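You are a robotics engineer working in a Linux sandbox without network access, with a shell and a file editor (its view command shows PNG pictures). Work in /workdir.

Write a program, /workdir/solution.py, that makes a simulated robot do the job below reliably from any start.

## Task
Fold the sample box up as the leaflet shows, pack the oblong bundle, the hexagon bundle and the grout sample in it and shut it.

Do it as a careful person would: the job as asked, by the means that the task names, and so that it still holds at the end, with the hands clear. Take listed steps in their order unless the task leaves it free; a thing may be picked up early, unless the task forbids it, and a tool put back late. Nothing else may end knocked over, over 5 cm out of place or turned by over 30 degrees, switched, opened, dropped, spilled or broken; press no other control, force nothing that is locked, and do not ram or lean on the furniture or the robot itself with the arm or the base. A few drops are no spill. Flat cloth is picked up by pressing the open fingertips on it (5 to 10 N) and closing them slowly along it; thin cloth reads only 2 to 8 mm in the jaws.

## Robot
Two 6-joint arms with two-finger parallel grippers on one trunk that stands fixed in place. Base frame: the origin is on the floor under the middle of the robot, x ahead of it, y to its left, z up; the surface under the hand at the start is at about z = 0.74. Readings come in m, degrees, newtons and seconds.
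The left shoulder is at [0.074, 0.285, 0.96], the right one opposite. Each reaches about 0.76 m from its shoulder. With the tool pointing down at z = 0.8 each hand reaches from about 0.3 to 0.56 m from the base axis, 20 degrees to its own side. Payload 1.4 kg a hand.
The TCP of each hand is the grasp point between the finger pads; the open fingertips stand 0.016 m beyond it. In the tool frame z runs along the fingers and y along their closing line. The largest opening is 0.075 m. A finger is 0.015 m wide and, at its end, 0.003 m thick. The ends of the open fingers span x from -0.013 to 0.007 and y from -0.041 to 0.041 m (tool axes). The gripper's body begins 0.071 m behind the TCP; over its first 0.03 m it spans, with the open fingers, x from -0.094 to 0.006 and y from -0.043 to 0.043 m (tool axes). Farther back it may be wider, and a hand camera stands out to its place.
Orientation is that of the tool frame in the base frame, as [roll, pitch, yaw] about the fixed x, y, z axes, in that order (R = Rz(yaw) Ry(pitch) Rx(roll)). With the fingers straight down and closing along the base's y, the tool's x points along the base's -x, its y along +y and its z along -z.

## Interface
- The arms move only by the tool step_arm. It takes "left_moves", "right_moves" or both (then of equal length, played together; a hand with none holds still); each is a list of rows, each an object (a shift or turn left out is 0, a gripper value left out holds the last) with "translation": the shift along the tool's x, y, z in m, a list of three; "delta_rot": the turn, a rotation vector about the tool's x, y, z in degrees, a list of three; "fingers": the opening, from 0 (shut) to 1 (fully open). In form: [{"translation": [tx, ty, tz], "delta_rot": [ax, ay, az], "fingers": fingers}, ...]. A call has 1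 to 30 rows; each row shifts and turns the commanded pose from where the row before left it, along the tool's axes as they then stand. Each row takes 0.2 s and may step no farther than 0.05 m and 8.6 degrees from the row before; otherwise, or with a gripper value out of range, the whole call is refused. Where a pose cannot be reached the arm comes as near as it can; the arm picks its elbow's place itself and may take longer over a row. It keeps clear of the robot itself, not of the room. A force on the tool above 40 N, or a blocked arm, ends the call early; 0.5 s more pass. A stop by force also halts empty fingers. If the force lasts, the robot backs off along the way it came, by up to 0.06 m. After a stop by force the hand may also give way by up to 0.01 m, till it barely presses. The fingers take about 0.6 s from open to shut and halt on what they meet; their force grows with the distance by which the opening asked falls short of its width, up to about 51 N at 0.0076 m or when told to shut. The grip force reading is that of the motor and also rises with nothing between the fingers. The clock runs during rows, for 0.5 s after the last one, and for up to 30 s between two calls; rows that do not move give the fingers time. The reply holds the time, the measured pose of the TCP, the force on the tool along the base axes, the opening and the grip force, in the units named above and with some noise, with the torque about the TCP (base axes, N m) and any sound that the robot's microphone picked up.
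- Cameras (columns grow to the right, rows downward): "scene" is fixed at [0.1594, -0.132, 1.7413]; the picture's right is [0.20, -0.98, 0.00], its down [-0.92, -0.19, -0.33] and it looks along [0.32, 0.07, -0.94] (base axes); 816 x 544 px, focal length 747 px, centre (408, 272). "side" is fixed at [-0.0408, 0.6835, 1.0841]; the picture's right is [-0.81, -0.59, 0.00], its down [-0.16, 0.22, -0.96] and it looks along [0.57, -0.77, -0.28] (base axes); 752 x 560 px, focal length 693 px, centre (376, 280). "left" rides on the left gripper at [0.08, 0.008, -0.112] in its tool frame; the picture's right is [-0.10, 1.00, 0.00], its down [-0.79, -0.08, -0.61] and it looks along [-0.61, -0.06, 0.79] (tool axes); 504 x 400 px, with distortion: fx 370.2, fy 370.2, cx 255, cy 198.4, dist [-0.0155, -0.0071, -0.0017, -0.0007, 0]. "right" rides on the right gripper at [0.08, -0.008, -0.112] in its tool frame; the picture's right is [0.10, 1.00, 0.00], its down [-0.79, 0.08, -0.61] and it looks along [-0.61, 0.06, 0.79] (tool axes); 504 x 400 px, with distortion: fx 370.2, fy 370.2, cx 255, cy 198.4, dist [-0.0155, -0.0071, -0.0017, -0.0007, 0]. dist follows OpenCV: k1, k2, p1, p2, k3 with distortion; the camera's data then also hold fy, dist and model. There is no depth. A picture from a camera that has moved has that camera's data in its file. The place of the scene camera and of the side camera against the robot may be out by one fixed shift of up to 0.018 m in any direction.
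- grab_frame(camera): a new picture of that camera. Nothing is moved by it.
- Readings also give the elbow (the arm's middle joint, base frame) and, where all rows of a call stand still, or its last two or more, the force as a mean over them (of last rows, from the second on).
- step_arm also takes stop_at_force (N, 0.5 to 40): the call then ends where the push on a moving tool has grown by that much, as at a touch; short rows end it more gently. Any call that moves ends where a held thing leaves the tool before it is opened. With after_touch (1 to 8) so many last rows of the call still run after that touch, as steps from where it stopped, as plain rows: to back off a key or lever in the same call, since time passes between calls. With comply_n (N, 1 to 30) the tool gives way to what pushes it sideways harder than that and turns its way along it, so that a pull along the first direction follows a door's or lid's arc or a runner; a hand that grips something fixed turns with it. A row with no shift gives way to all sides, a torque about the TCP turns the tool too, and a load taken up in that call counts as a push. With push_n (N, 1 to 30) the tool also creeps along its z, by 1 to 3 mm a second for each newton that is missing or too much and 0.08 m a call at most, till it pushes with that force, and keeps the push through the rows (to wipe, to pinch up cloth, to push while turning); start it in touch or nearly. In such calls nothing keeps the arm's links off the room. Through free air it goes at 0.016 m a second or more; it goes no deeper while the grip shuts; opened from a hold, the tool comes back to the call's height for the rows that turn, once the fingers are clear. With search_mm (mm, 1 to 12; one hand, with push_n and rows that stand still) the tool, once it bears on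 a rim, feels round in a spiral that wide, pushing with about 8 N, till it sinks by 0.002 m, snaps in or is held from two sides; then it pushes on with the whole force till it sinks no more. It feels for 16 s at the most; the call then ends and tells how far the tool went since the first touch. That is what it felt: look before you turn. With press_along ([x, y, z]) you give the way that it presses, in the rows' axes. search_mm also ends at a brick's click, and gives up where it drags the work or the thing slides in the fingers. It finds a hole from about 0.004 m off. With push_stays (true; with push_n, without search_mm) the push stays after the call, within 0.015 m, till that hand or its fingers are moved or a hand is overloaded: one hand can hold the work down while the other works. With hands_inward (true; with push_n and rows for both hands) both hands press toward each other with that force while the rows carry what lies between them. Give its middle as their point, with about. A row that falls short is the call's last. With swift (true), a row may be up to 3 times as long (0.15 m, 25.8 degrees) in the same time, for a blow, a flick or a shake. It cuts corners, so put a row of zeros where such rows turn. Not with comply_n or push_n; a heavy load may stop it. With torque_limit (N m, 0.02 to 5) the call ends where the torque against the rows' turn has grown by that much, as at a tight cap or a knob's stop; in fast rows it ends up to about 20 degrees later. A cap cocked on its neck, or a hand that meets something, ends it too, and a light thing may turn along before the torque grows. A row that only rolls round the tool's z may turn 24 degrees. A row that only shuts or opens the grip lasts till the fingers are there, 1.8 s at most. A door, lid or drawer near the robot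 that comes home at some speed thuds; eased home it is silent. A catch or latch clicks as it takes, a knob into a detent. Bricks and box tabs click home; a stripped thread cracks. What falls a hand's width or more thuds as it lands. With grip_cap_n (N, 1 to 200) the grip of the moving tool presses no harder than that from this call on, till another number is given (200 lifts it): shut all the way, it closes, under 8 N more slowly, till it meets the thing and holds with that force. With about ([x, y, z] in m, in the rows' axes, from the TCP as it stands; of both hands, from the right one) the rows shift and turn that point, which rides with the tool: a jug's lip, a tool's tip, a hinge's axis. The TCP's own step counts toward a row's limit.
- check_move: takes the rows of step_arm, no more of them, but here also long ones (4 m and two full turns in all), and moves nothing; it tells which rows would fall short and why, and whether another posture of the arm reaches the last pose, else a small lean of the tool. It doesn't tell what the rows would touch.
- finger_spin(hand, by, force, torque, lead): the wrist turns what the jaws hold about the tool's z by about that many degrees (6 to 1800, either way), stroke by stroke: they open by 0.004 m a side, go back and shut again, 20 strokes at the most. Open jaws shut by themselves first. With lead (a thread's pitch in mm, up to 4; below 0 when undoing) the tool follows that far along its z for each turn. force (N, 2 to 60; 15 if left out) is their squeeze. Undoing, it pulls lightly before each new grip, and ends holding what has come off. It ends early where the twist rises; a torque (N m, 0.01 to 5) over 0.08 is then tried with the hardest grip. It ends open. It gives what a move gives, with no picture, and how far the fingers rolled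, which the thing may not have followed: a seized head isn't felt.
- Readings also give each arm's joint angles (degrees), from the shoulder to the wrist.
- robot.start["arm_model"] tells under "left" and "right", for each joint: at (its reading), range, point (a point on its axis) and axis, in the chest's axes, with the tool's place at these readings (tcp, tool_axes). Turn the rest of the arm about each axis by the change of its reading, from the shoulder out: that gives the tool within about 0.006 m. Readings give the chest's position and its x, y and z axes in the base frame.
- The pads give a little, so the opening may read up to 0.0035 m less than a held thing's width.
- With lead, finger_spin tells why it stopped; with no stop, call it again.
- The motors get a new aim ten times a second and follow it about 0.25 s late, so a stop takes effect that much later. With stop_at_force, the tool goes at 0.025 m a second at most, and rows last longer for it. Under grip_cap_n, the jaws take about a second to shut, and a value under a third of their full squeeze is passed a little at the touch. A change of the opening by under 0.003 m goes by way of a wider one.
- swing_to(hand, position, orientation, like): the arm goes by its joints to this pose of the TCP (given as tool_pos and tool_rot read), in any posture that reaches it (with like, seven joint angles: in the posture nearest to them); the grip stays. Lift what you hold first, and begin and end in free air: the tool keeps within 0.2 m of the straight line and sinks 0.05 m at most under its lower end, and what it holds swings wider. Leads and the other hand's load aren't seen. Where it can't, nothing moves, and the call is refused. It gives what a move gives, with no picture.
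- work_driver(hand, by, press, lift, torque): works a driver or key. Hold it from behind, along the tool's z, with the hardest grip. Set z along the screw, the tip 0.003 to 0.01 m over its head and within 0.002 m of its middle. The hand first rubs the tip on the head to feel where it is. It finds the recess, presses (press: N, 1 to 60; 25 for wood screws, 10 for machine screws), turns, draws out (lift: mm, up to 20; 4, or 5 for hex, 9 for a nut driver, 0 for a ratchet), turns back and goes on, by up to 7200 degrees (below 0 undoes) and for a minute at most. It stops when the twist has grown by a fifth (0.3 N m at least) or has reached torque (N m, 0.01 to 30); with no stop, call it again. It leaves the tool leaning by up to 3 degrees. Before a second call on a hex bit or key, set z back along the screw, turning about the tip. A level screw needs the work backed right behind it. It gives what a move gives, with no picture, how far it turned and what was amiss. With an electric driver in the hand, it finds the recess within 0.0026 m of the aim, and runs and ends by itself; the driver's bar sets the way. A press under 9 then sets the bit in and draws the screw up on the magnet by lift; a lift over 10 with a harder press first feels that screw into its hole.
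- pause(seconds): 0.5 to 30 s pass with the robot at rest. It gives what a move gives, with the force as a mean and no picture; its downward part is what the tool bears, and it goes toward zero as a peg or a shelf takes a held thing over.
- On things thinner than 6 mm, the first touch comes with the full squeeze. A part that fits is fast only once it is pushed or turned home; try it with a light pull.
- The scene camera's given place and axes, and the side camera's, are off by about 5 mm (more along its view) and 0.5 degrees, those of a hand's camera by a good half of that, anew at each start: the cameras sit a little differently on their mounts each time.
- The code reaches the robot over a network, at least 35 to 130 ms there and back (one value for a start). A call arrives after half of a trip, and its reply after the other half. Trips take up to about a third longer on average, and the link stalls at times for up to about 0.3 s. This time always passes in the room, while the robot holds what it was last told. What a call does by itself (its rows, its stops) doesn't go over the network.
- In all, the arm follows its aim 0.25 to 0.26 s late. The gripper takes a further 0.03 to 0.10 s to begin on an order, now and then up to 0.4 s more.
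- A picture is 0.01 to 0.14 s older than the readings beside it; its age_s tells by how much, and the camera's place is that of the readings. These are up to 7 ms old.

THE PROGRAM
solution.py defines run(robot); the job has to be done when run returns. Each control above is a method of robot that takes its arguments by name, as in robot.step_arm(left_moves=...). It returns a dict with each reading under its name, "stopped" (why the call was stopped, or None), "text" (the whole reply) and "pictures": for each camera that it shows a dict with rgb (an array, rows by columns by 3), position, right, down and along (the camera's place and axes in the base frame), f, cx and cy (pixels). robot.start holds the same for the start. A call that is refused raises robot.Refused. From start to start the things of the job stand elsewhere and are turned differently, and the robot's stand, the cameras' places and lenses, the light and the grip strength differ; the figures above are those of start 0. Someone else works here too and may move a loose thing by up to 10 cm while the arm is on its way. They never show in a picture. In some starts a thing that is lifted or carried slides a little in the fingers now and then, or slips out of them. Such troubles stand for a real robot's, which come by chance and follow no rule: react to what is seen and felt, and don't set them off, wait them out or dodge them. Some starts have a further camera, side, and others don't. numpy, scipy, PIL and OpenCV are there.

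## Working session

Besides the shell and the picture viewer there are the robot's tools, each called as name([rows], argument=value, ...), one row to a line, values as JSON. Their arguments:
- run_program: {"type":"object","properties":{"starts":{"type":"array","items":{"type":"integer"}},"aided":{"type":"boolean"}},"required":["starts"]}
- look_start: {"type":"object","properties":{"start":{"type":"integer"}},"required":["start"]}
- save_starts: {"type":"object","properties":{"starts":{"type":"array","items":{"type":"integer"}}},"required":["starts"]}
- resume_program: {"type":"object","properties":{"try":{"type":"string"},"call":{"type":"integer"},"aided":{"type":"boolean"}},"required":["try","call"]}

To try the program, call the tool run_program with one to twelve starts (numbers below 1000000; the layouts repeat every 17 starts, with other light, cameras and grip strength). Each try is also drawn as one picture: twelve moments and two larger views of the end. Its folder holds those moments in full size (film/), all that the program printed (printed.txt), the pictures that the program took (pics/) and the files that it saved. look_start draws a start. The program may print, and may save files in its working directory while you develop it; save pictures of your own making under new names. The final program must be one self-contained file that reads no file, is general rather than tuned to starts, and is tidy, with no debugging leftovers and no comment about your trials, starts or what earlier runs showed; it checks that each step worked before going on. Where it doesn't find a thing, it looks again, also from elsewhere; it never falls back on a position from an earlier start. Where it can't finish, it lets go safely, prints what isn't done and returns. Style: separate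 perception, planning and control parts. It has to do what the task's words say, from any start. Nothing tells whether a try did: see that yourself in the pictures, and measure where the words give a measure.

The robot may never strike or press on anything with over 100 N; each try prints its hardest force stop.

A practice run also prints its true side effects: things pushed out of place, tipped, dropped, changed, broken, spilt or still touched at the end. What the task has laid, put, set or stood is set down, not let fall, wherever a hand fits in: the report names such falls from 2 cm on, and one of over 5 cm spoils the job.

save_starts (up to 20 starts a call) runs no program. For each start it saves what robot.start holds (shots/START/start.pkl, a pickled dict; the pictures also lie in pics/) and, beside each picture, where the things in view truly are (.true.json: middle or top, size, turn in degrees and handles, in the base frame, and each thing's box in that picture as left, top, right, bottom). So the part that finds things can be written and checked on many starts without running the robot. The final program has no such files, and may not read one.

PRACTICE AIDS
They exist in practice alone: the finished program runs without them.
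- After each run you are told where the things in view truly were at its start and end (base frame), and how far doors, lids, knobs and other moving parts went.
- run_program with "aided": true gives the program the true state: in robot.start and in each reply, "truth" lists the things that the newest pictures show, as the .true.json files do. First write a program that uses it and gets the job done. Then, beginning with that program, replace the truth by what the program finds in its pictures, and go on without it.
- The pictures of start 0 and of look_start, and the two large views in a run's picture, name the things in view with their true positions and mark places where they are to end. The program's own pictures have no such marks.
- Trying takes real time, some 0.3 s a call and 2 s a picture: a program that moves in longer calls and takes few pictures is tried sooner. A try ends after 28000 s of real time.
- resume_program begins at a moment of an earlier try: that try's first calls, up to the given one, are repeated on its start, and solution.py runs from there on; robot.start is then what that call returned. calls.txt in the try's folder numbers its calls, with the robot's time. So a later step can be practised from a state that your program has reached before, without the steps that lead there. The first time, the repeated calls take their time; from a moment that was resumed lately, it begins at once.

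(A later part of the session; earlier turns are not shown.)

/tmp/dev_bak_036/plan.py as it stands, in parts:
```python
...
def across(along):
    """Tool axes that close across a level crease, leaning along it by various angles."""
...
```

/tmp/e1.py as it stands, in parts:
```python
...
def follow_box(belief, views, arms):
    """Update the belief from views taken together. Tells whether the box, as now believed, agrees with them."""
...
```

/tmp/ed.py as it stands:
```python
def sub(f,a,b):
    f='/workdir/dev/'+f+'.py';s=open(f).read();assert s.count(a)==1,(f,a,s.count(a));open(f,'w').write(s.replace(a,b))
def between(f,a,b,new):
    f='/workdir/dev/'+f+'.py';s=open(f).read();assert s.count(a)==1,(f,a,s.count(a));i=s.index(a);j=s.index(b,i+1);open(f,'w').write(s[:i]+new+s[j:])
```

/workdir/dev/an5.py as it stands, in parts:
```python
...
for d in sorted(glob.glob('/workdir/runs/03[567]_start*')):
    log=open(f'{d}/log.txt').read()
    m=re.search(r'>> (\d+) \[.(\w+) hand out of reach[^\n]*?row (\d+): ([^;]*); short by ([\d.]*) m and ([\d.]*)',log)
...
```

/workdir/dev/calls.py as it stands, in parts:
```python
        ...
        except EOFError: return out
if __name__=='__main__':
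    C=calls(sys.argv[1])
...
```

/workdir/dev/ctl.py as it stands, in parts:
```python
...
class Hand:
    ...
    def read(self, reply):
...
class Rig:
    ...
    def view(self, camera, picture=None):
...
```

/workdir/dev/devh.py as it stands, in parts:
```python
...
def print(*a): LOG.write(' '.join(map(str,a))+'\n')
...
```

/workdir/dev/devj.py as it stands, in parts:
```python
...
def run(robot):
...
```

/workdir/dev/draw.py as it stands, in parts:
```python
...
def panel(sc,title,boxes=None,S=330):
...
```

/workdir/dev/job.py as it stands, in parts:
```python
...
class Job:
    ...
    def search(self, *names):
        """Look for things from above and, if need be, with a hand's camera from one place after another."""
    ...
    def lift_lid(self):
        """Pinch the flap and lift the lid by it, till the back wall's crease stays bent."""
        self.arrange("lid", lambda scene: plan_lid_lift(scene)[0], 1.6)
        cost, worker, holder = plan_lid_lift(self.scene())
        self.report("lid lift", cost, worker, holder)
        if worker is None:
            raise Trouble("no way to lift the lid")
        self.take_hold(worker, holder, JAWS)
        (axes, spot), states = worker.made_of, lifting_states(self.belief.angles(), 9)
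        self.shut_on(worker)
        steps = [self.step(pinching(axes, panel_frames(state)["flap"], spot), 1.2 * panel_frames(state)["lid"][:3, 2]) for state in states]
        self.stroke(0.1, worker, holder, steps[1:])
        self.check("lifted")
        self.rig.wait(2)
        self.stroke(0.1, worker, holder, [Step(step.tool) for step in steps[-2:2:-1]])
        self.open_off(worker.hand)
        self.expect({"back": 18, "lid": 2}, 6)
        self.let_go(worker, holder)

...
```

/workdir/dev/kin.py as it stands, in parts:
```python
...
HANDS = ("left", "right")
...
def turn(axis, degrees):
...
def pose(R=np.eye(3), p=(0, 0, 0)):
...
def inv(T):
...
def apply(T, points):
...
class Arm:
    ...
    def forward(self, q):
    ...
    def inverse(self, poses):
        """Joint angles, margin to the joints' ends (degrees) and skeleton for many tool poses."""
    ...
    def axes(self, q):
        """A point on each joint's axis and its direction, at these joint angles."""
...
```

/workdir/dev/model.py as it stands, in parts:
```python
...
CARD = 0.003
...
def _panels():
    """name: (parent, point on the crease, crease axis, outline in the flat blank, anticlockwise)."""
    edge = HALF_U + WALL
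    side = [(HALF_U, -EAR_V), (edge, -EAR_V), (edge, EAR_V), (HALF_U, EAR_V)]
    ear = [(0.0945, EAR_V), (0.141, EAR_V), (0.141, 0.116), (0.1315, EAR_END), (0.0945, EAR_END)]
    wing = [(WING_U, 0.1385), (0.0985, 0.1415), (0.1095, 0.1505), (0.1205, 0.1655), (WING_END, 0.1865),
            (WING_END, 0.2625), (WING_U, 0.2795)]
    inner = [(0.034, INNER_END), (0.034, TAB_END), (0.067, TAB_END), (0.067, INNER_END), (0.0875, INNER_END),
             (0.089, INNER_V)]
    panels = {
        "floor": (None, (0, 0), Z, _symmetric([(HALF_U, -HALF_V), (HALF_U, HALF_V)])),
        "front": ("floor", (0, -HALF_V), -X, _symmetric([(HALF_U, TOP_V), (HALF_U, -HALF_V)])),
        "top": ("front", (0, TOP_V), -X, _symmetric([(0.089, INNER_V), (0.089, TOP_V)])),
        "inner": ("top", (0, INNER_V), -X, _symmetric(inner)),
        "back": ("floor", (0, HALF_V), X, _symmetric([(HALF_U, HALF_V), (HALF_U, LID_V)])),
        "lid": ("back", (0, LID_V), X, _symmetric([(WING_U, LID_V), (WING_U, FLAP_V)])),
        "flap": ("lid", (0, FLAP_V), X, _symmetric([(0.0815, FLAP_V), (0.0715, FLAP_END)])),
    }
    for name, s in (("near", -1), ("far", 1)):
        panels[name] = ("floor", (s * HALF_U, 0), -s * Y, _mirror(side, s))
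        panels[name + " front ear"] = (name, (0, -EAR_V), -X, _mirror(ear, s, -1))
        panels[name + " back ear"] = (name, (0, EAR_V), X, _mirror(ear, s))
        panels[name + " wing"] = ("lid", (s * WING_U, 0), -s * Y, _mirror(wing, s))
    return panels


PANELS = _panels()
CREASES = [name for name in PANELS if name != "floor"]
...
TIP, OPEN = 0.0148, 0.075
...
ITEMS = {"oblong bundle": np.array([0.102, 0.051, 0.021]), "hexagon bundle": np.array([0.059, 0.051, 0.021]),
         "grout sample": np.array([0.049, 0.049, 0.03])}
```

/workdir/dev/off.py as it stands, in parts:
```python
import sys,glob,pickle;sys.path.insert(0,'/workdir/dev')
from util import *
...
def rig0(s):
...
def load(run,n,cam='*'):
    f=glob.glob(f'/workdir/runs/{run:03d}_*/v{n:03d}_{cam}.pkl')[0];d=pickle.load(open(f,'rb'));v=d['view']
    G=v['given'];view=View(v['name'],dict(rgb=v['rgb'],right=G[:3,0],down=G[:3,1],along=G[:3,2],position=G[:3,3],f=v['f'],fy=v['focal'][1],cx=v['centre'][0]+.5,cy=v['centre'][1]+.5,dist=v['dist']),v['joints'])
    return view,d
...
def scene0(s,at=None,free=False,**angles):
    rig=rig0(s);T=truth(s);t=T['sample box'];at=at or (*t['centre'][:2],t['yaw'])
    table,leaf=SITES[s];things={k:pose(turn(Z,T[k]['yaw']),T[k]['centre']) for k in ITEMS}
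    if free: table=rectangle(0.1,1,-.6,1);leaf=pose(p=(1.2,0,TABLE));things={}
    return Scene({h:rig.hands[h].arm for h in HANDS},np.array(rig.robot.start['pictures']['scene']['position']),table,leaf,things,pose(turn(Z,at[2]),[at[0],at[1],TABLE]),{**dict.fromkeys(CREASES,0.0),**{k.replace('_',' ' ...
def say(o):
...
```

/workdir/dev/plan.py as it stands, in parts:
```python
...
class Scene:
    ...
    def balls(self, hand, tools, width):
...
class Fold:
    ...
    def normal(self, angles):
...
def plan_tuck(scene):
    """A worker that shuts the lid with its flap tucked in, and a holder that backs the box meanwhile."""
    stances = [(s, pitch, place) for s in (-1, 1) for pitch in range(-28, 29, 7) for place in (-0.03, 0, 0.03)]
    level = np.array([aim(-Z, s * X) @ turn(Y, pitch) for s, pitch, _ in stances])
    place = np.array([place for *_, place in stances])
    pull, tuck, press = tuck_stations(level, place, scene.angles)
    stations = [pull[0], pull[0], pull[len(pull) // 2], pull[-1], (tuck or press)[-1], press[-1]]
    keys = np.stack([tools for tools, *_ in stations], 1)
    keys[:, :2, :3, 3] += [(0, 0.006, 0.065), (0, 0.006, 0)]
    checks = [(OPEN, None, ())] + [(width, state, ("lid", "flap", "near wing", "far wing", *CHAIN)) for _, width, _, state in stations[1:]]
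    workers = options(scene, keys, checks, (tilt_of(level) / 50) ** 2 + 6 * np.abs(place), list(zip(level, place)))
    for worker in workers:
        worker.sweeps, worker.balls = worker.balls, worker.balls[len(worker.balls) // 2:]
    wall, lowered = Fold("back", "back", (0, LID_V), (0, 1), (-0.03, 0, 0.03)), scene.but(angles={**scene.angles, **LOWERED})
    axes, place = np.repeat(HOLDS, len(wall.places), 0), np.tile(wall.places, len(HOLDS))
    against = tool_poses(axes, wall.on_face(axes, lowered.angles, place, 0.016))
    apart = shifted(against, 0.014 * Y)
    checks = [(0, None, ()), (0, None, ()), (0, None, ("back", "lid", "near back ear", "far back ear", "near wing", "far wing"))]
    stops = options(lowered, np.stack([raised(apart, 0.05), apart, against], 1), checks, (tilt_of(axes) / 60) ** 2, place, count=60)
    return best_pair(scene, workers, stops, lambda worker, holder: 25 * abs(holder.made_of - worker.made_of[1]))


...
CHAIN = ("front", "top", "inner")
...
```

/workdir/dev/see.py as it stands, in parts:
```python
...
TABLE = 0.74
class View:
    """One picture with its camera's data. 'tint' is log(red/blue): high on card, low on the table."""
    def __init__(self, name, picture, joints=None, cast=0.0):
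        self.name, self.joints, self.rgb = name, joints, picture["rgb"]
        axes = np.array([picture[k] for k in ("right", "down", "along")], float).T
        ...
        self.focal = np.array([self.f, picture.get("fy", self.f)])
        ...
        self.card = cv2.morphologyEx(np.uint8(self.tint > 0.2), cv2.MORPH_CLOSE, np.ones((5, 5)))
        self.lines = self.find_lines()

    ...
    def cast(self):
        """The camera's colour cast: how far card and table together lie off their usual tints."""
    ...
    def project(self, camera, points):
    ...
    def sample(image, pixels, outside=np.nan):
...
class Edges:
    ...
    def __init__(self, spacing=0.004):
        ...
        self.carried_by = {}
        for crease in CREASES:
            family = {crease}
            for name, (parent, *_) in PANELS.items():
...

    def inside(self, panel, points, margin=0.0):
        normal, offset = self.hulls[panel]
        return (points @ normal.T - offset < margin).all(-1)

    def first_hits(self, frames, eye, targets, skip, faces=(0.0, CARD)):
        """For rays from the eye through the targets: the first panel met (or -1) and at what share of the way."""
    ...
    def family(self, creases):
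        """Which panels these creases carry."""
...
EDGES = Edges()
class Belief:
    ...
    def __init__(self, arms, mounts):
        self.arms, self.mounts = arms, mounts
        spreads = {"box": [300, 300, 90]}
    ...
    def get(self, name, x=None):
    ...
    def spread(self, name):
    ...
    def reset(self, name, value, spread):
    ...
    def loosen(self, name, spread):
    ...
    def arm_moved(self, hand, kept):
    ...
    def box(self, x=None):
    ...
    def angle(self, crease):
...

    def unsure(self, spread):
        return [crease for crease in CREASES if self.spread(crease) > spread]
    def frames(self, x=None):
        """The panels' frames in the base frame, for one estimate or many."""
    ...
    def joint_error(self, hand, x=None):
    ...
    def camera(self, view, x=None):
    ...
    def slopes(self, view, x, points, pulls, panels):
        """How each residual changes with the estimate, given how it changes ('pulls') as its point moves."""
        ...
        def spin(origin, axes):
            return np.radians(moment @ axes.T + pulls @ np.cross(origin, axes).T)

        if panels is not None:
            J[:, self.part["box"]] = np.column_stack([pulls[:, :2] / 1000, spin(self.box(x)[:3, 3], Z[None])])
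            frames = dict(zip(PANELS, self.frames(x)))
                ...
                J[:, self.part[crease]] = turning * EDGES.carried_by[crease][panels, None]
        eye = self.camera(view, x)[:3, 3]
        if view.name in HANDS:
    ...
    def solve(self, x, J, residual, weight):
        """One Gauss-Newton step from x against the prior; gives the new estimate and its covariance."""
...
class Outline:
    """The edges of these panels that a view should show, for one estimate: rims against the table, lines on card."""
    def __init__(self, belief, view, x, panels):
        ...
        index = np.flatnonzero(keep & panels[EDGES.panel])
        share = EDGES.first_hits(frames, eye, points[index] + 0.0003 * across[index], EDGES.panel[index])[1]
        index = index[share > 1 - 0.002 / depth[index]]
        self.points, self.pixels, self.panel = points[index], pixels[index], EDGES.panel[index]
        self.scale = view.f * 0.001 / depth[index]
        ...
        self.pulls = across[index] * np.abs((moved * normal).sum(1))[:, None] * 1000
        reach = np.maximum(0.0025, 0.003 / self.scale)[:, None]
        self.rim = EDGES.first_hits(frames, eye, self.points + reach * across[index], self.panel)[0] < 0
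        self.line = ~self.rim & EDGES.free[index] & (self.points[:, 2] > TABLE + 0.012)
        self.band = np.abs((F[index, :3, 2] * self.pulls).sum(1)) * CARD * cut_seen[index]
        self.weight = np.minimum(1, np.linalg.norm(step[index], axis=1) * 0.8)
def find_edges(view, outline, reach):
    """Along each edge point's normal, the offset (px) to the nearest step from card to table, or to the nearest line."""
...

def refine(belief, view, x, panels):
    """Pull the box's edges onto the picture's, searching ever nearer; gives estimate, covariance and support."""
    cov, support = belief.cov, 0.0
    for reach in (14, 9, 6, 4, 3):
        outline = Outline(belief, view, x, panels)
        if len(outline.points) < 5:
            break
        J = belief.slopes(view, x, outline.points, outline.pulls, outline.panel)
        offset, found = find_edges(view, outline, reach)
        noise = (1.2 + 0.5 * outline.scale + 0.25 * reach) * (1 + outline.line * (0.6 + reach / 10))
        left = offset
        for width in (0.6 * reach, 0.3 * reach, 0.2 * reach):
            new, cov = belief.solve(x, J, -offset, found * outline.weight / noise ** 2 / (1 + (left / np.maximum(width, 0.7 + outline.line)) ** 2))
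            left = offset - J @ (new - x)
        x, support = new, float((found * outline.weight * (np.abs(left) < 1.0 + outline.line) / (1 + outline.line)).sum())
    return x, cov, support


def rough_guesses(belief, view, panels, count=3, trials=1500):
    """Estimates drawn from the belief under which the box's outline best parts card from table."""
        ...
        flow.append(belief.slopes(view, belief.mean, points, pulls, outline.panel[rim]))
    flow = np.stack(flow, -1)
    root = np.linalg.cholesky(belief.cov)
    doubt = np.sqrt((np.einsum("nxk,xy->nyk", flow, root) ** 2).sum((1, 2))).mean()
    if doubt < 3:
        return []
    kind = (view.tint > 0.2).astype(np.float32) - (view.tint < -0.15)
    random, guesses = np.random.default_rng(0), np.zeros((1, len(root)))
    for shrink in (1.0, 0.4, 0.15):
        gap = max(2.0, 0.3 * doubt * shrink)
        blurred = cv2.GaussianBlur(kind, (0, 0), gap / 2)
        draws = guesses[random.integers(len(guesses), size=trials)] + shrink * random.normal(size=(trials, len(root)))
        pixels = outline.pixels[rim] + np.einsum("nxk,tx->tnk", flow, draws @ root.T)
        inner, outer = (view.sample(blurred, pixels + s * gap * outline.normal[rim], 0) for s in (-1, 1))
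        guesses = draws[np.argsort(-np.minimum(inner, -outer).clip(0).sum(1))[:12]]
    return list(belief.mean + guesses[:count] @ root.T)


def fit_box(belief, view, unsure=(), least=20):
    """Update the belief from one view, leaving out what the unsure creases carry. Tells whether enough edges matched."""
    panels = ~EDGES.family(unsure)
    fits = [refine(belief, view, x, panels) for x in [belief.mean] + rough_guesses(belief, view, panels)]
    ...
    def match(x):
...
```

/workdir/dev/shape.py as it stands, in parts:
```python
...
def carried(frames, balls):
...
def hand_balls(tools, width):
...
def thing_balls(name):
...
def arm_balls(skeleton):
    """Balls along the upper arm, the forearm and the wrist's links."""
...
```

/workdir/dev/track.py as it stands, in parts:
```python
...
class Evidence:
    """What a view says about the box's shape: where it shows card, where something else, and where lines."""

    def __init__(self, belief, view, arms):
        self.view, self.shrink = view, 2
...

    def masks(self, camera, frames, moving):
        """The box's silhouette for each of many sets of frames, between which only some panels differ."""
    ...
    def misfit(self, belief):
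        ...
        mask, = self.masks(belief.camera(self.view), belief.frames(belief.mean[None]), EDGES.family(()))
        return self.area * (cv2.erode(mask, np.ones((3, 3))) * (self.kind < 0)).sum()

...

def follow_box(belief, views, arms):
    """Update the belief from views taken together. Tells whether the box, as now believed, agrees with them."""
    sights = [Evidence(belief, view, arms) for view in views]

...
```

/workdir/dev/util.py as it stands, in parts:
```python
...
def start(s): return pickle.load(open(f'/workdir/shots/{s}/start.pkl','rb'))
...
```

```bash
cd /workdir; cat > dev/replay.py <<'E'
import sys,os,re,time;os.environ['OMP_NUM_THREADS']='1';os.environ['OPENBLAS_NUM_THREADS']='1';sys.path.insert(0,'/workdir/dev')
from off import *
cv2.setNumThreads(1)
short=lambda c:''.join(w[0] for w in c.split()) if ' ' in c else c
def mkview(d,casts):
    v=d['view'];G=v['given']
    return View(v['name'],dict(rgb=v['rgb'],right=G[:3,0],down=G[:3,1],along=G[:3,2],position=G[:3,3],f=v['f'],fy=v['focal'][1],cx=v['centre'][0]+.5,cy=v['centre'][1]+.5,dist=v['dist']),v['joints'],casts[v['name']])
def replay(run,show=(),stop=1e9):
    D='/workdir/runs/'+run;s=int(run.split('start')[1]);rig=rig0(s);b=rig.belief
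    fs=sorted(glob.glob(D+'/v*.pkl'),key=lambda f:int(re.search(r'/v(\d+)_',f)[1]));ns=[int(re.search(r'/v(\d+)_',f)[1]) for f in fs]
    groups=[]
    for n,f in zip(ns,fs):
        if groups and n==groups[-1][-1][0]+1:
            if f.split('_')[-1] in [g.split('_')[-1] for _,g in groups[-1]]: groups[-1][-1]=(n,groups[-1][-1][1])
            else: groups[-1].append((n,f))
        else: groups.append([(n,f)])
    plans=[];troubles=[];last=0
    for l in open(D+'/log.txt'):
        if l.startswith('PLAN'): m=re.match(r'PLAN (\d+) (.*?) (inf|[\d.]+) ([lr] c=|- )',l);plans.append((int(m[1]),m[2]))
        if re.match(r'\d+ LOOK',l): last=int(l.split()[0])
        if re.match(r'(the|shutting|packing|moving) .*: ',l): troubles.append(last)
    casts={}
    for c in('scene','left','right'):
        p=glob.glob(D+f'/pics/000_{c}.png');casts[c]=View(c,{**start(s%17)['pictures'][c],**({'rgb':cv2.imread(p[0])[...,::-1].copy()} if p else {})}).cast()
    first=pickle.load(open(fs[0],'rb'));b.mean,b.cov=first['before'];b.mounts=first['mounts']
    for c in CREASES: b.reset(c,0,.2)
    prev=None;count={};out=[];pn=0
    for g in groups:
        n=g[0][0]
        if n>stop: break
        ds=[pickle.load(open(f,'rb')) for _,f in g];views=[mkview(d,casts) for d in ds];T={}
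        for d in ds: T.update(d['truth'])
        H=ds[0]['hands']
        for h in HANDS:
            if prev: dq=np.abs(H[h][0]-prev[h][0]).max();b.arm_moved(h,min(np.exp(-dq/30),0.8 if dq>1 else 1))
        prev=H
        P=[p for p in plans if p[0]<n];tag=''
        if P:
            what=P[-1][1];k=count[P[-1]]=count.get(P[-1],0)+(len(views)>1 or views[0].name!='scene');w=what.split();tag=f'{what[:16]}#{k}'
            if len(views)==1 and views[0].name=='scene': k=0
            E={};A=b.angle
            if any(pn<=t<n for t in troubles) and k:
                tag+='!';b.loosen('box',[8,8,2])
                for c in CREASES:
                    if c==what.replace('lift ','') or what.startswith(c+' 1') or what=='roll' and c in CHAIN or what in('tuck','raise','back','lid lift') and c in('back','lid','flap'): b.loosen(c,25)
                    elif A(c)>8: b.loosen(c,3)
            elif w[0]=='lift' and k>=3: c=what[5:];E={'top':(5,4),'inner':(12,10)} if c=='front' else {c:(15,12)}
            elif w[0]=='slide' and k==2: b.get('box')[:]=np.array(what[what.index('[')+1:what.index(']')].split(),float)*[10,10,1];b.loosen('box',[4,4,2])
            elif k==2:
                if what in('near','far'): E={what:(88,9),what+' front ear':(-20,14),what+' back ear':(-20,14)}
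                elif ' ear' in what: c=' '.join(w[:3]);E={c:(88,4),w[0]:(89,3)}
                elif what=='front': E={'front':(34,8),'top':(5,4),'inner':(18,9)}
                elif what=='roll': E=dict(zip(CHAIN,((89.5,1),(87,2),(92,2)) if T.get('front',T.get('top',{})).get('now',0)>75 else ((50,12),(28,12),(70,12))))
                elif 'wing' in what and w[0]!='lift': E={what:(98,9)}
                elif what=='flap': E={what:(60,9)}
                elif what=='lid lift': E={'back':(17,6),'lid':(2,4),'flap':(A('flap'),5)}
                elif what=='back': E={'back':(37,8),'lid':(3,4),'flap':(A('flap'),4),'near wing':(A('near wing'),3),'far wing':(A('far wing'),3)}
                elif what=='raise': E={'back':(53,7),'lid':(22,7),'near wing':(A('near wing'),3),'far wing':(A('far wing'),3)}
                elif what=='tuck': E={'back':(88,4),'lid':(66,5),'flap':(A('flap'),4)}
            elif what=='tuck' and k==3: E={'back':(87,6),'lid':(91,8),'flap':(88,8)}
            for c,(m,sd) in E.items(): b.reset(c,m,sd)
            if E: b.loosen('box',[3,3,1])
        pn=g[-1][0]
        tools={h:b.arms[h].forward(H[h][0]+b.joint_error(h)) for h in HANDS}
        arms=np.vstack([np.vstack([hand_balls(tools[h][None],H[h][1])[0],arm_balls(b.arms[h].inverse(tools[h])[2])[0]]) for h in HANDS])
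        t0=time.time();mis,seen,tries=follow_box(b,views,arms);dt=time.time()-t0
        ref=ds[-1]['after'][0];tip=lambda x,h:apply(inv(b.box(x))@b.arms[h].forward(H[h][0]+b.joint_error(h,x)),[0,0,TIP])
        te=[1000*np.linalg.norm(tip(b.mean,v.name)-tip(ref,v.name)) for v in views if v.name in HANDS and tip(ref,v.name)[2]<0.13]
        errs={c:(b.angle(c),T[c]['now'],b.spread(c)[0]) for c in CREASES if c in T}
        out.append(dict(run=run,n=n,tag=tag,mis=mis,seen=seen,tries=tries,dt=dt,te=te,errs=errs,unsure=b.unsure(5),cams=''.join(v.name[0] for v in views)))
        if n in show:
            for v in views:
                im=v.rgb.copy();o=Outline(b,v,b.mean,~EDGES.family(()))
                for p,r,l in zip(o.pixels,o.rim,o.line): cv2.circle(im,tuple(np.round(p).astype(int).tolist()),0,(255,0,0) if r else (0,255,255) if l else (0,255,0),-1)
                cv2.imwrite(f'{D}/r{n:03d}_{v.name}.png',im[...,::-1])
    return out
def line(o):
    return f"{o['run']} {o['n']} {o['tag']} {o['cams']} {''.join('+-'[not s] for s in o['seen'])} mis={o['mis']:.0f}{'*'*(o['tries']-1)} tip={np.round(o['te'],1)} {o['dt']:.1f}s "+' '.join(f'{short(c)}={a:.0f}/{t:.0f}~{s:.0f}' for c,(a,t,s) in o['errs'].items() if abs(a-t)>3.5)+' U:'+','.join(map(short,o['unsure']))
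if __name__=='__main__':
    from multiprocessing import Pool
    with Pool(2) as p: R=sum(p.map(replay,sys.argv[1:],1),[])
    pickle.dump(R,open('/tmp/replay.pkl','wb'));print(len(R),'looks, mean time',np.mean([o['dt'] for o in R]))
E
time python3 dev/replay.py 040_start8 039_start15; python3 - <<'E'
import sys;sys.path.insert(0,'/workdir/dev')
from replay import *
for o in pickle.load(open('/tmp/replay.pkl','rb')):
    if o['run']=='040_start8': print(line(o)[11:130])
E
```

```text
158 looks, mean time 4.5158771427371835
5 carry grout samp#1 lr +- mis=16 tip=[0.1] 1.6s  U:
14 carry grout samp#2 rl -+ mis=25 tip=[0.1] 0.2s  U:
28 carry hexagon bu#1 lr ++ mis=38 tip=[0.1] 3.4s  U:
37 carry hexagon bu#2 rl -+ mis=5 tip=[0.2] 1.0s  U:
47 carry oblong bun#1 lr ++ mis=107 tip=[0.3] 2.9s  U:
56 carry oblong bun#2 rl ++ mis=35 tip=[0.3] 1.3s  U:
69 carry oblong bun#2 s + mis=181 tip=[] 0.3s  U:
72 lift near#1 rl ++ mis=160 tip=[0.3] 2.3s  U:
75 lift near#2 l + mis=0 tip=[0.3] 1.3s  U:
83 lift near#3 lr -+ mis=141 tip=[2.2] 3.6s  U:near
88 near#1 rl ++ mis=263 tip=[0.8 0.5] 5.8s  U:
135 near#2 rls +++ mis=208 tip=[1.  3.3] 7.0s nbe=-20/-25~14 U:nbe
140 lift far#1 rl ++ mis=24 tip=[1.9] 8.4s  U:
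143 lift far#2 l + mis=0 tip=[2.2] 2.1s  U:
152 lift far#3 lr ++ mis=217 tip=[2.7] 5.2s  U:far
158 far#1 lr ++ mis=11 tip=[3.7 0.5] 6.7s  U:
203 far#2 lrs +++ mis=190 tip=[3.1 0.2] 7.9s  U:fbe
208 lift front#1 lr ++ mis=264 tip=[1.4] 7.1s  U:fbe
211 lift front#2 r + mis=316 tip=[5.9] 3.1s  U:fbe
220 lift front#3 rl ++ mis=308 tip=[4.6] 5.6s  U:inner,fbe
223 lift front#3 s + mis=712 tip=[] 0.4s  U:inner,fbe
226 near front ear 1#1 rl ++ mis=291 tip=[4.9 0.7] 3.6s inner=4/9~4 U:fbe
239 near front ear 1#2 rls +++ mis=2353* tip=[0.6 0.8] 13.5s inner=5/9~4 U:
244 slide [37. -1. 1#1 rl -+ mis=15 tip=[3.3] 2.2s inner=4/9~4 U:
251 slide [37. -1. 1#2 lr ++ mis=13 tip=[3.] 3.5s inner=2/9~2 U:
255 far front ear 15#1 rl ++ mis=3 tip=[3.1 0.3] 1.9s inner=2/9~2 U:
268 far front ear 15#2 rls +++ mis=114 tip=[1.  0.5] 3.6s inner=2/9~2 U:
273 slide [37.  2.  #1 rl ++ mis=5 tip=[3.] 2.1s inner=2/9~2 U:
282 slide [37.  2.  #2 lr ++ mis=33 tip=[2.7] 1.9s inner=2/9~2 U:
287 near back ear 15#1 lr ++ mis=140 tip=[0.5 1.1] 2.8s inner=2/9~2 U:
300 near back ear 15#2 lrs +++ mis=1364* tip=[1.  0.9] 14.5s inner=2/9~2 nbe=83/89~2 U:
305 far back ear 150#1 lr ++ mis=145 tip=[0.6 0.9] 2.8s inner=2/9~2 nbe=83/89~2 U:
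321 far back ear 150#2 lrs +++ mis=3376* tip=[0.7 0.9] 8.2s inner=2/9~2 nbe=83/89~2 U:
328 front#1 rl ++ mis=228 tip=[1.8 1. ] 1.6s inner=3/9~2 nbe=83/89~1 U:
353 front#2 rls +++ mis=3622* tip=[1.2 0.9] 9.0s inner=17/12~2 nbe=83/89~1 U:
358 roll#1 rl ++ mis=264 tip=[1.3 2.8] 2.7s top=3/6~2 inner=16/12~2 nbe=83/89~1 U:
406 roll#2 rls +++ mis=3986* tip=[2.  2.4] 9.3s top=87/92~2 inner=92/87~2 nbe=83/88~1 U:
411 slide [43. -1. 4#1 rl -+ mis=0 tip=[0.6] 1.0s top=87/92~2 inner=92/87~2 nbe=83/88~1 U:
420 slide [43. -1. 4#2 lr +- mis=2 tip=[0.9] 1.2s top=87/92~2 inner=92/87~2 nbe=83/88~1 U:
424 lift far wing#1 rl ++ mis=0 tip=[0.5] 3.9s top=87/92~2 inner=92/87~2 U:
427 lift far wing#2 l + mis=0 tip=[0.6] 1.7s top=87/92~2 inner=92/87~2 nbe=83/88~1 U:
437 lift far wing#3 lr ++ mis=0 tip=[1.6] 4.7s top=86/92~2 inner=92/87~2 nbe=84/88~1 U:fw
442 far wing#1 lr ++ mis=0 tip=[0.7 1.1] 2.6s top=86/92~2 nbe=84/88~1 U:
482 far wing#2 lrs +++ mis=0 tip=[0.9 0.4] 2.9s top=86/92~2 nbe=84/88~1 U:
488 slide [43. -7.  #1 rl -+ mis=6 tip=[0.7] 1.1s top=86/92~2 inner=92/87~2 nbe=84/88~1 U:
495 slide [43. -7.  #2 lr +- mis=2 tip=[0.8] 1.4s top=86/92~2 inner=92/87~2 nbe=84/88~1 U:
499 lift near wing#1 rl ++ mis=0 tip=[0.5] 3.2s top=86/92~2 inner=92/87~2 nbe=84/88~1 U:
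502 lift near wing#2 l + mis=0 tip=[0.3] 1.4s top=86/92~2 inner=92/87~2 nbe=84/88~1 U:
512 lift near wing#3 lr ++ mis=0 tip=[0.3] 6.1s top=86/92~2 inner=92/87~2 nbe=85/88~1 U:
524 lift near wing#4 lr ++ mis=0 tip=[0.7] 7.1s top=86/92~2 inner=92/87~2 nbe=85/88~1 U:
530 near wing#1 rl ++ mis=0 tip=[1.5 0.4] 1.9s nbe=85/88~1 U:
559 near wing#2 rls +++ mis=3 tip=[0.9 0.2] 3.3s nbe=85/88~1 U:
564 lift flap#1 rl ++ mis=22 tip=[0.4] 2.5s top=86/92~2 inner=92/87~2 U:
567 lift flap#2 l + mis=4 tip=[0.3] 1.3s top=86/92~2 inner=92/87~2 U:
576 lift flap#3 lr ++ mis=4 tip=[0.2] 6.3s top=86/92~2 inner=92/87~2 U:
581 flap#1 lr ++ mis=5 tip=[0.4 0.3] 2.8s top=86/92~2 U:
615 flap#2 lrs +++ mis=9 tip=[0.4 0.6] 5.6s top=86/92~2 U:
620 lid lift#1 lr ++ mis=0 tip=[0.1 1.4] 2.7s top=86/92~2 inner=92/88~2 U:
636 lid lift#2 lrs +++ mis=0 tip=[1.8] 3.6s top=86/92~2 inner=92/88~2 U:
642 back#1 lrs +++ mis=20* tip=[6.6 3.5] 6.7s front=86/90~1 top=86/92~3 inner=92/88~3 nw=111/100~3 U:
679 back#2 lrs +++ mis=4 tip=[0.9 2.9] 4.3s top=85/92~3 inner=92/88~3 U:
685 carry oblong bun#1 lrs +++ mis=13 tip=[1.6] 5.5s top=84/92~2 inner=-36/88~2 U:
695 carry oblong bun#2 rls +++ mis=1560* tip=[1.7] 13.4s top=83/92~2 inner=-36/88~2 U:
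711 carry oblong bun#2 s + mis=2158* tip=[] 3.5s top=83/92~2 inner=-37/88~2 U:
714 carry hexagon bu#1 lrs +-+ mis=5638* tip=[1.] 6.3s top=83/92~2 inner=-36/88~2 U:
727 carry hexagon bu#2 rls +++ mis=2544* tip=[1.5] 10.4s top=82/92~2 inner=-37/88~2 U:
739 carry hexagon bu#2 s + mis=2775* tip=[] 2.3s top=82/92~2 inner=-37/88~2 U:
742 carry grout samp#1 lrs +-+ mis=8131* tip=[1.3] 7.2s top=82/92~2 inner=-37/88~2 U:
754 carry grout samp#2 rls +++ mis=4047* tip=[1.2] 6.5s top=82/92~2 inner=-37/88~2 U:
764 carry grout samp#2 s + mis=4766* tip=[] 2.2s top=82/92~2 inner=-37/88~2 U:
767 raise#1 rls -++ mis=10522* tip=[] 5.7s top=82/92~2 inner=-37/88~2 U:
818 raise#2 lrs +-+ mis=10444* tip=[] 6.9s top=82/92~2 inner=-37/88~2 U:
823 slide [ 39. -10.#1 lrs -++ mis=9237* tip=[0.9] 6.8s top=82/92~2 inner=-37/88~2 U:
831 slide [ 39. -10.#2 rls +-+ mis=10869* tip=[0.5] 5.8s top=82/92~2 inner=-37/88~2 U:
837 tuck#1 lrs -++ mis=8972* tip=[] 5.5s top=82/92~2 inner=-37/88~2 U:
888 tuck#2 lrs +++ mis=1607* tip=[0.2 1. ] 8.2s top=82/92~2 inner=-37/88~2 U:
991 tuck#3 lrs +++ mis=1491* tip=[6.7] 15.5s front=97/89~1 inner=-38/88~3 lid=91/95~1 flap=68/85~1 fw=96/100~2 U:
real	6m11.194s
user	11m52.011s
sys	0m2.772s
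```

```bash
cd /workdir; cat > /tmp/z.py <<'E'
import sys;sys.path.insert(0,'/workdir/dev')
from replay import *
import cProfile,pstats
cProfile.run("replay('040_start8',(239,83),245)",'/tmp/prof')
pstats.Stats('/tmp/prof').sort_stats('cumtime').print_stats(22)
E
python3 /tmp/z.py | cut -c1-130 | tail -26; python3 dev/mont.py 040_start8 3 620 r083 r239_scene
```

```text
   ncalls  tottime  percall  cumtime  percall filename:lineno(function)
        1    0.000    0.000   87.397   87.397 {built-in method builtins.exec}
        1    0.003    0.003   87.397   87.397 <string>:1(<module>)
        1    0.038    0.038   87.394   87.394 /workdir/dev/replay.py:8(replay)
       24    0.001    0.000   85.088    3.545 <string>:117(follow_box)
       25    0.001    0.000   84.077    3.363 <string>:121(fit)
       81    0.033    0.000   79.558    0.982 <string>:334(fit_box)
       81    1.228    0.015   47.355    0.585 <string>:303(rough_guesses)
     6057   42.468    0.007   42.468    0.007 {built-in method numpy._core._multiarray_umath.c_einsum}
      273    0.411    0.002   32.117    0.118 <string>:285(refine)
     1435    1.433    0.001   17.760    0.012 <string>:234(__init__)
     3186    7.362    0.002   12.211    0.004 <string>:101(first_hits)
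     1499    0.804    0.001    8.004    0.005 <string>:196(slopes)
      132    0.002    0.000    4.804    0.036 {built-in method builtins.sum}
      331    0.194    0.001    4.779    0.014 <string>:41(scores)
    90840    2.679    0.000    4.753    0.000 <string>:97(inside)
       15    0.020    0.001    4.297    0.286 <string>:63(scan_creases)
      443    0.004    0.000    4.080    0.009 <string>:80(<genexpr>)
     4035    1.426    0.000    3.967    0.001 <string>:221(solve)
     1345    1.454    0.001    3.762    0.003 <string>:265(find_edges)
    25391    0.590    0.000    3.388    0.000 <string>:201(spin)
```

View /tmp/m.png

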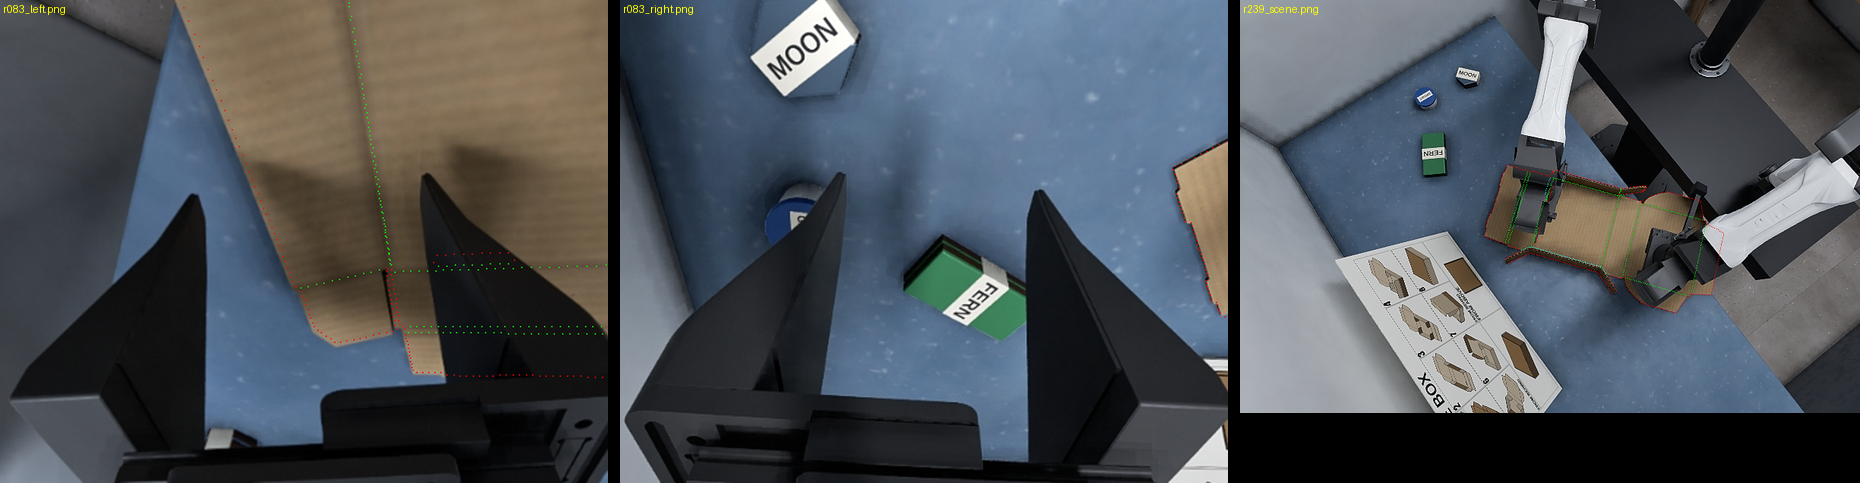

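```bash
cd /workdir; cat > /tmp/e1.py <<'E'
exec(open('/tmp/ed.py').read())
between('see','    flow = np.stack(flow, -1)','def fit_box','''    root = np.linalg.cholesky(belief.cov)
    flow = (np.stack(flow, 1) @ root).reshape(-1, len(root))
    unrest = np.sqrt((flow ** 2).sum() / len(rim))
    if unrest < 4:
        return []
    kind = (view.tint > 0.2).astype(np.float32) - (view.tint < -0.15)
    random, guesses = np.random.default_rng(0), np.zeros((1, len(root)))
    for shrink in (1.0, 0.4, 0.15):
        gap = max(2.0, 0.3 * unrest * shrink)
        blurred = cv2.GaussianBlur(kind, (0, 0), min(gap / 2, 5))
        draws = guesses[random.integers(len(guesses), size=trials)] + shrink * random.normal(size=(trials, len(root)))
        pixels = outline.pixels[rim] + (draws @ flow.T).reshape(trials, -1, 2)
        inner, outer = (view.sample(blurred, pixels + s * gap * outline.normal[rim], 0) for s in (-1, 1))
        guesses = draws[np.argsort(-np.minimum(inner, -outer).clip(0).sum(1))[:12]]
    apart = np.abs((guesses - guesses[0]) @ flow.T).mean(1) > 4
    return list(belief.mean + np.vstack([guesses[:1], guesses[apart][:1]]) @ root.T)


''')
sub('see','def rough_guesses(belief, view, panels, count=3, trials=1500)','def rough_guesses(belief, view, panels, trials=1000)')
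between('see','def refine','def rough_guesses','''def refine(belief, view, x, panels):
    """Pull the box's edges onto the picture's, searching ever nearer; gives estimate, covariance and support."""
    cov, support = belief.cov, 0.0
    for reach in (13, 7, 4, 3):
        outline = Outline(belief, view, x, panels)
        if len(outline.points) < 5:
            break
        J = belief.slopes(view, x, outline.points, outline.pulls, outline.panel)
        offset, found = find_edges(view, outline, reach)
        noise = (1.2 + 0.5 * outline.scale + 0.25 * reach) * (1 + outline.line * (0.6 + reach / 10))
        left, weight = offset, found * outline.weight / noise ** 2
        for width in (0.6 * reach, 0.3 * reach, 0.2 * reach):
            new, cov = belief.solve(x, J, -offset, weight / (1 + (left / np.maximum(width, 0.7 + outline.line)) ** 2))
            left = offset - J @ (new - x)
        x, support = new, float((found * outline.weight * (np.abs(left) < 1.0 + outline.line) / (1 + outline.line)).sum())
    return x, cov, support


''')
sub('see','''        share = EDGES.first_hits(frames, eye, points[index] + 0.0003 * across[index], EDGES.panel[index])[1]
        index = index[share > 1 - 0.002 / depth[index]]
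''','''        beside = np.array([np.full(len(index), 0.0003), np.maximum(0.0025, 3 * depth[index] / view.f)])
        behind, share = EDGES.first_hits(frames, eye, points[index] + beside[..., None] * across[index], EDGES.panel[index])
        rim, line = behind[1] < 0, (behind[1] >= 0) & EDGES.free[index] & (points[index, 2] > TABLE + 0.012)
        shown = (share[0] > 1 - 0.002 / depth[index]) & (rim | line)
        index, self.rim, self.line = index[shown], rim[shown], line[shown]
''')
between('see','        reach = np.maximum(0.0025, 0.003 / self.scale)','        self.band','')
sub('see','''return (points @ normal.T - offset < margin).all(-1)''','''return (normal @ points.reshape(-1, 2).T - offset[:, None]).max(0).reshape(points.shape[:-1]) < margin''')
sub('see','''            return np.radians(moment @ axes.T + pulls @ np.cross(origin, axes).T)''','''            return np.radians(moment @ axes.T + pulls @ np.cross(origin, axes).T)''')
between('see','            J[:, self.part["box"]] = ','        eye = self.camera','''            frames = self.frames(x)
            hinges = np.array([frame[:3] @ [[*point, CARD / 2, 1], [*axis, 0]] for frame, (_, point, axis, _) in zip(frames, PANELS.values())])
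'''.replace('frame[:3] @ [[*point, CARD / 2, 1], [*axis, 0]]','[[*point, CARD / 2, 1], [*axis, 0]] @ frame[:3].T')+'''            turning = spin(hinges[:, 0], hinges[:, 1])
            J[:, self.part["box"]] = np.column_stack([pulls[:, :2] / 1000, turning[:, 0]])
            for k, crease in enumerate(CREASES, 1):
                J[:, self.part[crease].start] = turning[:, k] * EDGES.carried_by[crease][panels]
''')
between('track','    def __init__(self, belief, view, arms)','        self.lines = ','''    def __init__(self, belief, view, arms, things):
        self.view, self.shrink = view, 2
        arms, things = (self.covered(belief.camera(view), balls) for balls in (arms, things))
        table = (view.tint < -0.28) & (view.light > np.where(arms, 4.2, 3.6)) & ~things & (view.card == 0)
        self.kind, self.table = (cv2.resize(np.float32(image), None, fx=1 / self.shrink, fy=1 / self.shrink, interpolation=cv2.INTER_AREA)
                                 for image in (np.where(view.card, 1, np.where(table, -1, -0.6 * ~(arms | things))), table & ~arms))
''')
sub('track','''    def masks(self''','''    def covered(self, camera, balls):
        pixels, depth = self.view.project(camera, balls[:, :3])
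        mask = np.zeros(self.view.card.shape, np.uint8)
        for centre, far, radius in zip(pixels, depth, balls[:, 3]):
            if far > 0.02:
                cv2.circle(mask, tuple(centre.astype(int).tolist()), int(self.view.f * (1.2 * radius + 0.004) / far) + 3, 1, -1)
        return mask > 0

    def masks(self''')
sub('track','(self.kind < 0)).sum()','self.table).sum()')
sub('track','def follow_box(belief, views, arms)','def follow_box(belief, views, arms, things)')
sub('track','Evidence(belief, view, arms)','Evidence(belief, view, arms, things)')
sub('track','''        for crease in CREASES:
            belief.loosen(crease, 3)''','''        for crease in belief.springy():
            belief.loosen(crease, 3)''')
sub('see','''    def unsure(self''','''    def springy(self):
        """The creases that have been bent and are not locked."""
        return [crease for crease in CREASES if abs(self.angle(crease)) > 1 and crease not in self.locked]

    def unsure(self''')
sub('see','self.arms, self.mounts = arms, mounts','self.arms, self.mounts, self.locked = arms, mounts, set()')
sub('replay','''            if E: b.loosen('box',[3,3,1])''','''            if E: b.loosen('box',[3,3,1])
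            if E.get('top',(0,))[0]==87:
                for c,m in zip(CHAIN+('near front ear','far front ear','near','far'),(89.5,88,91,88,88,90,90)): b.reset(c,m,.5);b.locked.add(c)''')
sub('replay',"elif A(c)>8: b.loosen(c,3)","elif c in b.springy(): b.loosen(c,3)")
sub('replay',"t0=time.time();mis,seen,tries=follow_box(b,views,arms)","""seenT.update({k:t for k,t in T.items() if k in ITEMS});things=np.vstack([np.zeros((0,4))]+[carried(pose(turn(Z,t['yaw']),t['centre'])[None],thing_balls(k))[0]+[0,0,0,.006] for k,t in seenT.items()])
        t0=time.time();mis,seen,tries=follow_box(b,views,arms,things)""")
sub('replay',"prev=None;","prev=None;seenT={};")
E
python3 /tmp/e1.py; sed -i 's/24)$/16)/;s/print_stats(22)/print_stats(14)/' /tmp/z.py; python3 /tmp/z.py | cut -c1-100 | tail -16
```

```text
        1    0.000    0.000   20.249   20.249 {built-in method builtins.exec}
        1    0.003    0.003   20.248   20.248 <string>:1(<module>)
        1    0.038    0.038   20.245   20.245 /workdir/dev/replay.py:8(replay)
       24    0.001    0.000   17.735    0.739 <string>:122(follow_box)
       24    0.001    0.000   17.270    0.720 <string>:126(fit)
       75    0.010    0.000   14.817    0.198 <string>:339(fit_box)
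      132    0.146    0.001   10.620    0.080 <string>:289(refine)
      596    0.695    0.001    6.897    0.012 <string>:238(__init__)
      730    3.032    0.004    4.234    0.006 <string>:101(first_hits)
       75    1.044    0.014    4.142    0.055 <string>:307(rough_guesses)
      654    0.323    0.000    2.472    0.004 <string>:200(slopes)
       14    0.013    0.001    2.162    0.154 <string>:68(scan_creases)
       62    0.001    0.000    2.027    0.033 {built-in method builtins.sum}
      196    0.002    0.000    2.026    0.010 <string>:85(<genexpr>)
```

```bash
cd /workdir; cat > dev/rsum.py <<'E'
import sys;sys.path.insert(0,'/workdir/dev')
from replay import *
R=pickle.load(open('/tmp/replay.pkl','rb'));lim=float(sys.argv[1]) if len(sys.argv)>1 else 7
prev={};k=0
for o in R:
    bad={c for c,(a,t,s) in o['errs'].items() if abs(a-t)>max(lim,2*s)};old=prev.get(o['run'],set())
    if (bad-old or o['tries']>1 or max(o['te'],default=0)>5) and k<int(sys.argv[2]): print(line(o)[:150]);k+=1
    prev[o['run']]=bad|{c for c in old if c not in o['errs']}
for c in CREASES:
    e=np.array([o['errs'][c][0]-o['errs'][c][1] for o in R if c in o['errs'] and o['errs'][c][2]<5 and abs(o['errs'][c][1])>3]);print(short(c),'%.1f %.1f %.1f;'%(np.median(e),*np.percentile(np.abs(e),[80,97])),end=' ')
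print('\ntip',np.percentile(sum([o['te'] for o in R],[]),[50,90,98]),'mis',np.percentile([o['mis'] for o in R],[50,90,98]))
E
time python3 dev/replay.py 040_start8 039_start15 040_start11 039_start0 040_start1 040_start7; python3 dev/rsum.py 7 60
```

```text
457 looks, mean time 0.5058725208891821
040_start8 211 lift front#2 r + mis=60 tip=[5.9] 0.3s  U:fbe
040_start8 220 lift front#3 rl ++ mis=79 tip=[5.6] 0.8s  U:fbe
040_start8 226 near front ear 1#1 rl ++ mis=0 tip=[5.1 0.7] 0.6s inner=4/9~3 U:
039_start15 274 near front ear 1#2 rls +++ mis=0 tip=[5.2 0.5] 1.2s inner=12/22~10 U:inner
039_start15 790 carry oblong bun#2 rls +++ mis=43 tip=[1.1] 0.4s back=39/29~1 fw=94/98~2 U:
039_start15 864 shut#1 lrs --+ mis=94 tip=[7.  0.8] 0.5s fw=94/98~2 U:
039_start15 967 shut#2 lrs +-+ mis=1000 tip=[6.2 7.2] 0.4s lid=3/68~2 fw=94/98~2 U:
039_start15 972 shut#1 lrs --- mis=3773* tip=[60.9] 2.6s lid=4/60~2 fw=94/98~4 U:
039_start15 1008 shut#2! lrs --- mis=895 tip=[35.9 52.5] 1.7s lid=4/66~4 flap=92/95~5 U:fw
040_start11 79 lift near#4 lr -- mis=0 tip=[2.8] 0.3s near=8/22~6 U:near
040_start11 135 near#2 rl ++ mis=0 tip=[1.1 5.6] 0.6s nbe=-20/-1~14 U:nbe
040_start11 160 near#2 rls +++ mis=89 tip=[5.1 2.8] 1.0s nfe=-47/-43~1 U:nbe
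040_start11 196 far#1 lr ++ mis=65 tip=[2.4 5.4] 0.6s nfe=-47/-43~1 U:nbe
040_start11 237 far#2 lrs +++ mis=32 tip=[2.  5.6] 0.9s nfe=-47/-43~1 U:
040_start11 694 back#1 lrs +++ mis=59 tip=[9.  0.6] 0.4s top=88/93~0 inner=91/86~0 U:
040_start11 1063 tuck#2 lrs +++ mis=0 tip=[1.  0.9] 1.1s top=88/93~0 inner=91/86~0 back=-5/5~1 lid=10/-3~2 U:
040_start11 1077 raise#1 rls -++ mis=0 tip=[2.3] 0.6s top=88/93~0 inner=91/86~0 back=-3/5~1 lid=8/-3~2 flap=5/20~4 U:
039_start0 222 near front ear 1#1 rl ++ mis=103 tip=[2.5 1.1] 0.6s inner=5/20~4 U:
039_start0 241 slide [37. -1. 1#1 rl ++ mis=0 tip=[1.8] 0.8s top=20/3~2 inner=6/20~2 nfe=78/82~6 U:nfe
039_start0 721 carry oblong bun#1 lrs +-+ mis=0* tip=[1.2] 2.4s  U:
039_start0 898 shut#2! lrs +++ mis=2020* tip=[2.8 1.6] 2.9s lid=1/81~1 nw=72/99~2 U:
039_start0 903 shut#1 lrs +++ mis=837* tip=[0.9] 3.3s lid=0/57~2 nw=74/99~3 U:nbe,fbe
040_start1 154 near#2 lr ++ mis=41 tip=[5.5 1.5] 0.9s nfe=-46/-42~1 nbe=-20/-42~14 U:nbe
040_start1 158 near#1 lr ++ mis=0 tip=[5.1 0.9] 0.7s nfe=-47/-42~1 U:nbe
040_start1 176 near#2 lrs +++ mis=0 tip=[5.3 6.1] 1.1s nfe=-48/-42~1 U:
040_start1 285 lift front#4 rl -- mis=0 tip=[12.6] 0.4s inner=12/20~10 nfe=-47/-42~1 U:inner
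040_start1 288 lift front#4 s + mis=7 tip=[] 0.3s inner=-1/20~3 nfe=-47/-42~1 U:
040_start1 323 slide [39. -1.  #2 lr ++ mis=58 tip=[5.2] 0.5s top=10/3~2 inner=15/20~3 U:
040_start1 567 far wing#2 lr ++ mis=0 tip=[11.9  5.1] 0.6s fw=53/21~3 U:
040_start1 571 far wing#1 lr ++ mis=0 tip=[2.5 5.8] 0.3s fw=52/21~3 U:
040_start1 775 back#1 lrs +++ mis=2 tip=[9.2 0.5] 0.4s  U:
040_start7 141 near#2! lr ++ mis=70 tip=[6.9 6.6] 0.8s near=63/55~2 U:
040_start7 146 near#1 rl ++ mis=2 tip=[6.7 3.6] 0.3s near=63/55~2 U:
040_start7 289 near front ear 1#1 rl ++ mis=0 tip=[1.8 1.1] 0.6s top=9/4~2 inner=2/11~3 near=87/83~0 U:
040_start7 537 roll#2! lr ++ mis=0 tip=[9.5 2.1] 1.2s front=62/51~2 top=17/53~5 inner=19/62~25 near=81/88~2 nfe=77/88~10 U:inner,nfe
040_start7 541 roll#1 rl ++ mis=1 tip=[5.8 3.4] 0.9s front=58/51~1 top=15/53~2 inner=92/62~2 near=82/88~2 nfe=77/88~10 fbe=83/87~1 U:nfe
040_start7 600 roll#2! lr ++ mis=0 tip=[10.7 11.6] 1.3s front=66/51~2 inner=98/67~2 near=80/88~2 nfe=77/89~11 nbe=75/88~2 far=92/87~2 fbe=83/87~3 U:nf
040_start7 604 slide [ 39.  -4.#1 lr ++ mis=0 tip=[6.9] 0.6s front=65/50~2 inner=99/67~2 near=83/88~1 nfe=77/89~11 nbe=75/88~2 far=91/87~2 fbe=78/87~3
040_start7 613 slide [ 39.  -4.#2 rl ++ mis=294 tip=[5.7] 0.7s front=65/50~2 inner=99/66~2 nfe=77/89~11 nbe=75/88~2 far=91/87~2 fbe=78/87~3 U:nfe
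040_start7 618 roll#1 rl ++ mis=0 tip=[10.   1.7] 0.8s front=61/50~2 inner=99/66~2 nfe=77/89~11 nbe=75/88~2 fbe=77/87~3 U:nfe
040_start7 678 roll#2! lrs +++ mis=0 tip=[1.  1.3] 1.5s front=47/51~2 top=48/32~2 inner=54/67~2 nfe=77/89~11 U:nfe,nbe,ffe
front -0.5 0.8 5.4; top -0.9 5.2 14.7; inner 0.4 5.0 15.2; back -1.5 8.6 10.3; lid 3.2 55.6 69.1; flap -0.9 2.4 4.9; near -0.1 0.9 4.1; nfe -1.7 1.8 5.6; nbe -0.6 2.8 5.5; nw -0.2 1.2 2.2; far 0.7 1.1 2.2; ffe -1.6 1.7 1.8; fbe -0.2 0.8 2.6; fw 0.8 1.8 3.8; 
tip [0.9 3.3 7. ] mis [  0.   86.9 253.9]
real	2m14.192s
user	4m14.061s
sys	0m2.137s
```

```bash
cd /workdir; python3 - <<'E'
import sys;sys.path.insert(0,'/workdir/dev')
from replay import *
replay('040_start1',(567,775,288),780)
E
python3 dev/mont.py 040_start1 3 560 r567 r568 r288 r775; grep -nE "^(PLAN 5[0-9][0-9]|the far wing)" runs/040_start1/log.txt | cut -c1-150
```

```text
193:PLAN 517 far wing 2.13 l c=0.40 at=225.0 tilt=16 az=23 x=-110 | r c=0.07 at=[-20. 200.   3.] tilt=12 az=150 x=-91
201:PLAN 568 far wing 1.81 l c=0.34 at=200.0 tilt=16 az=45 x=135 | r c=1.19 at=[-20. 178.   3.] tilt=24 az=-150 x=-86
```

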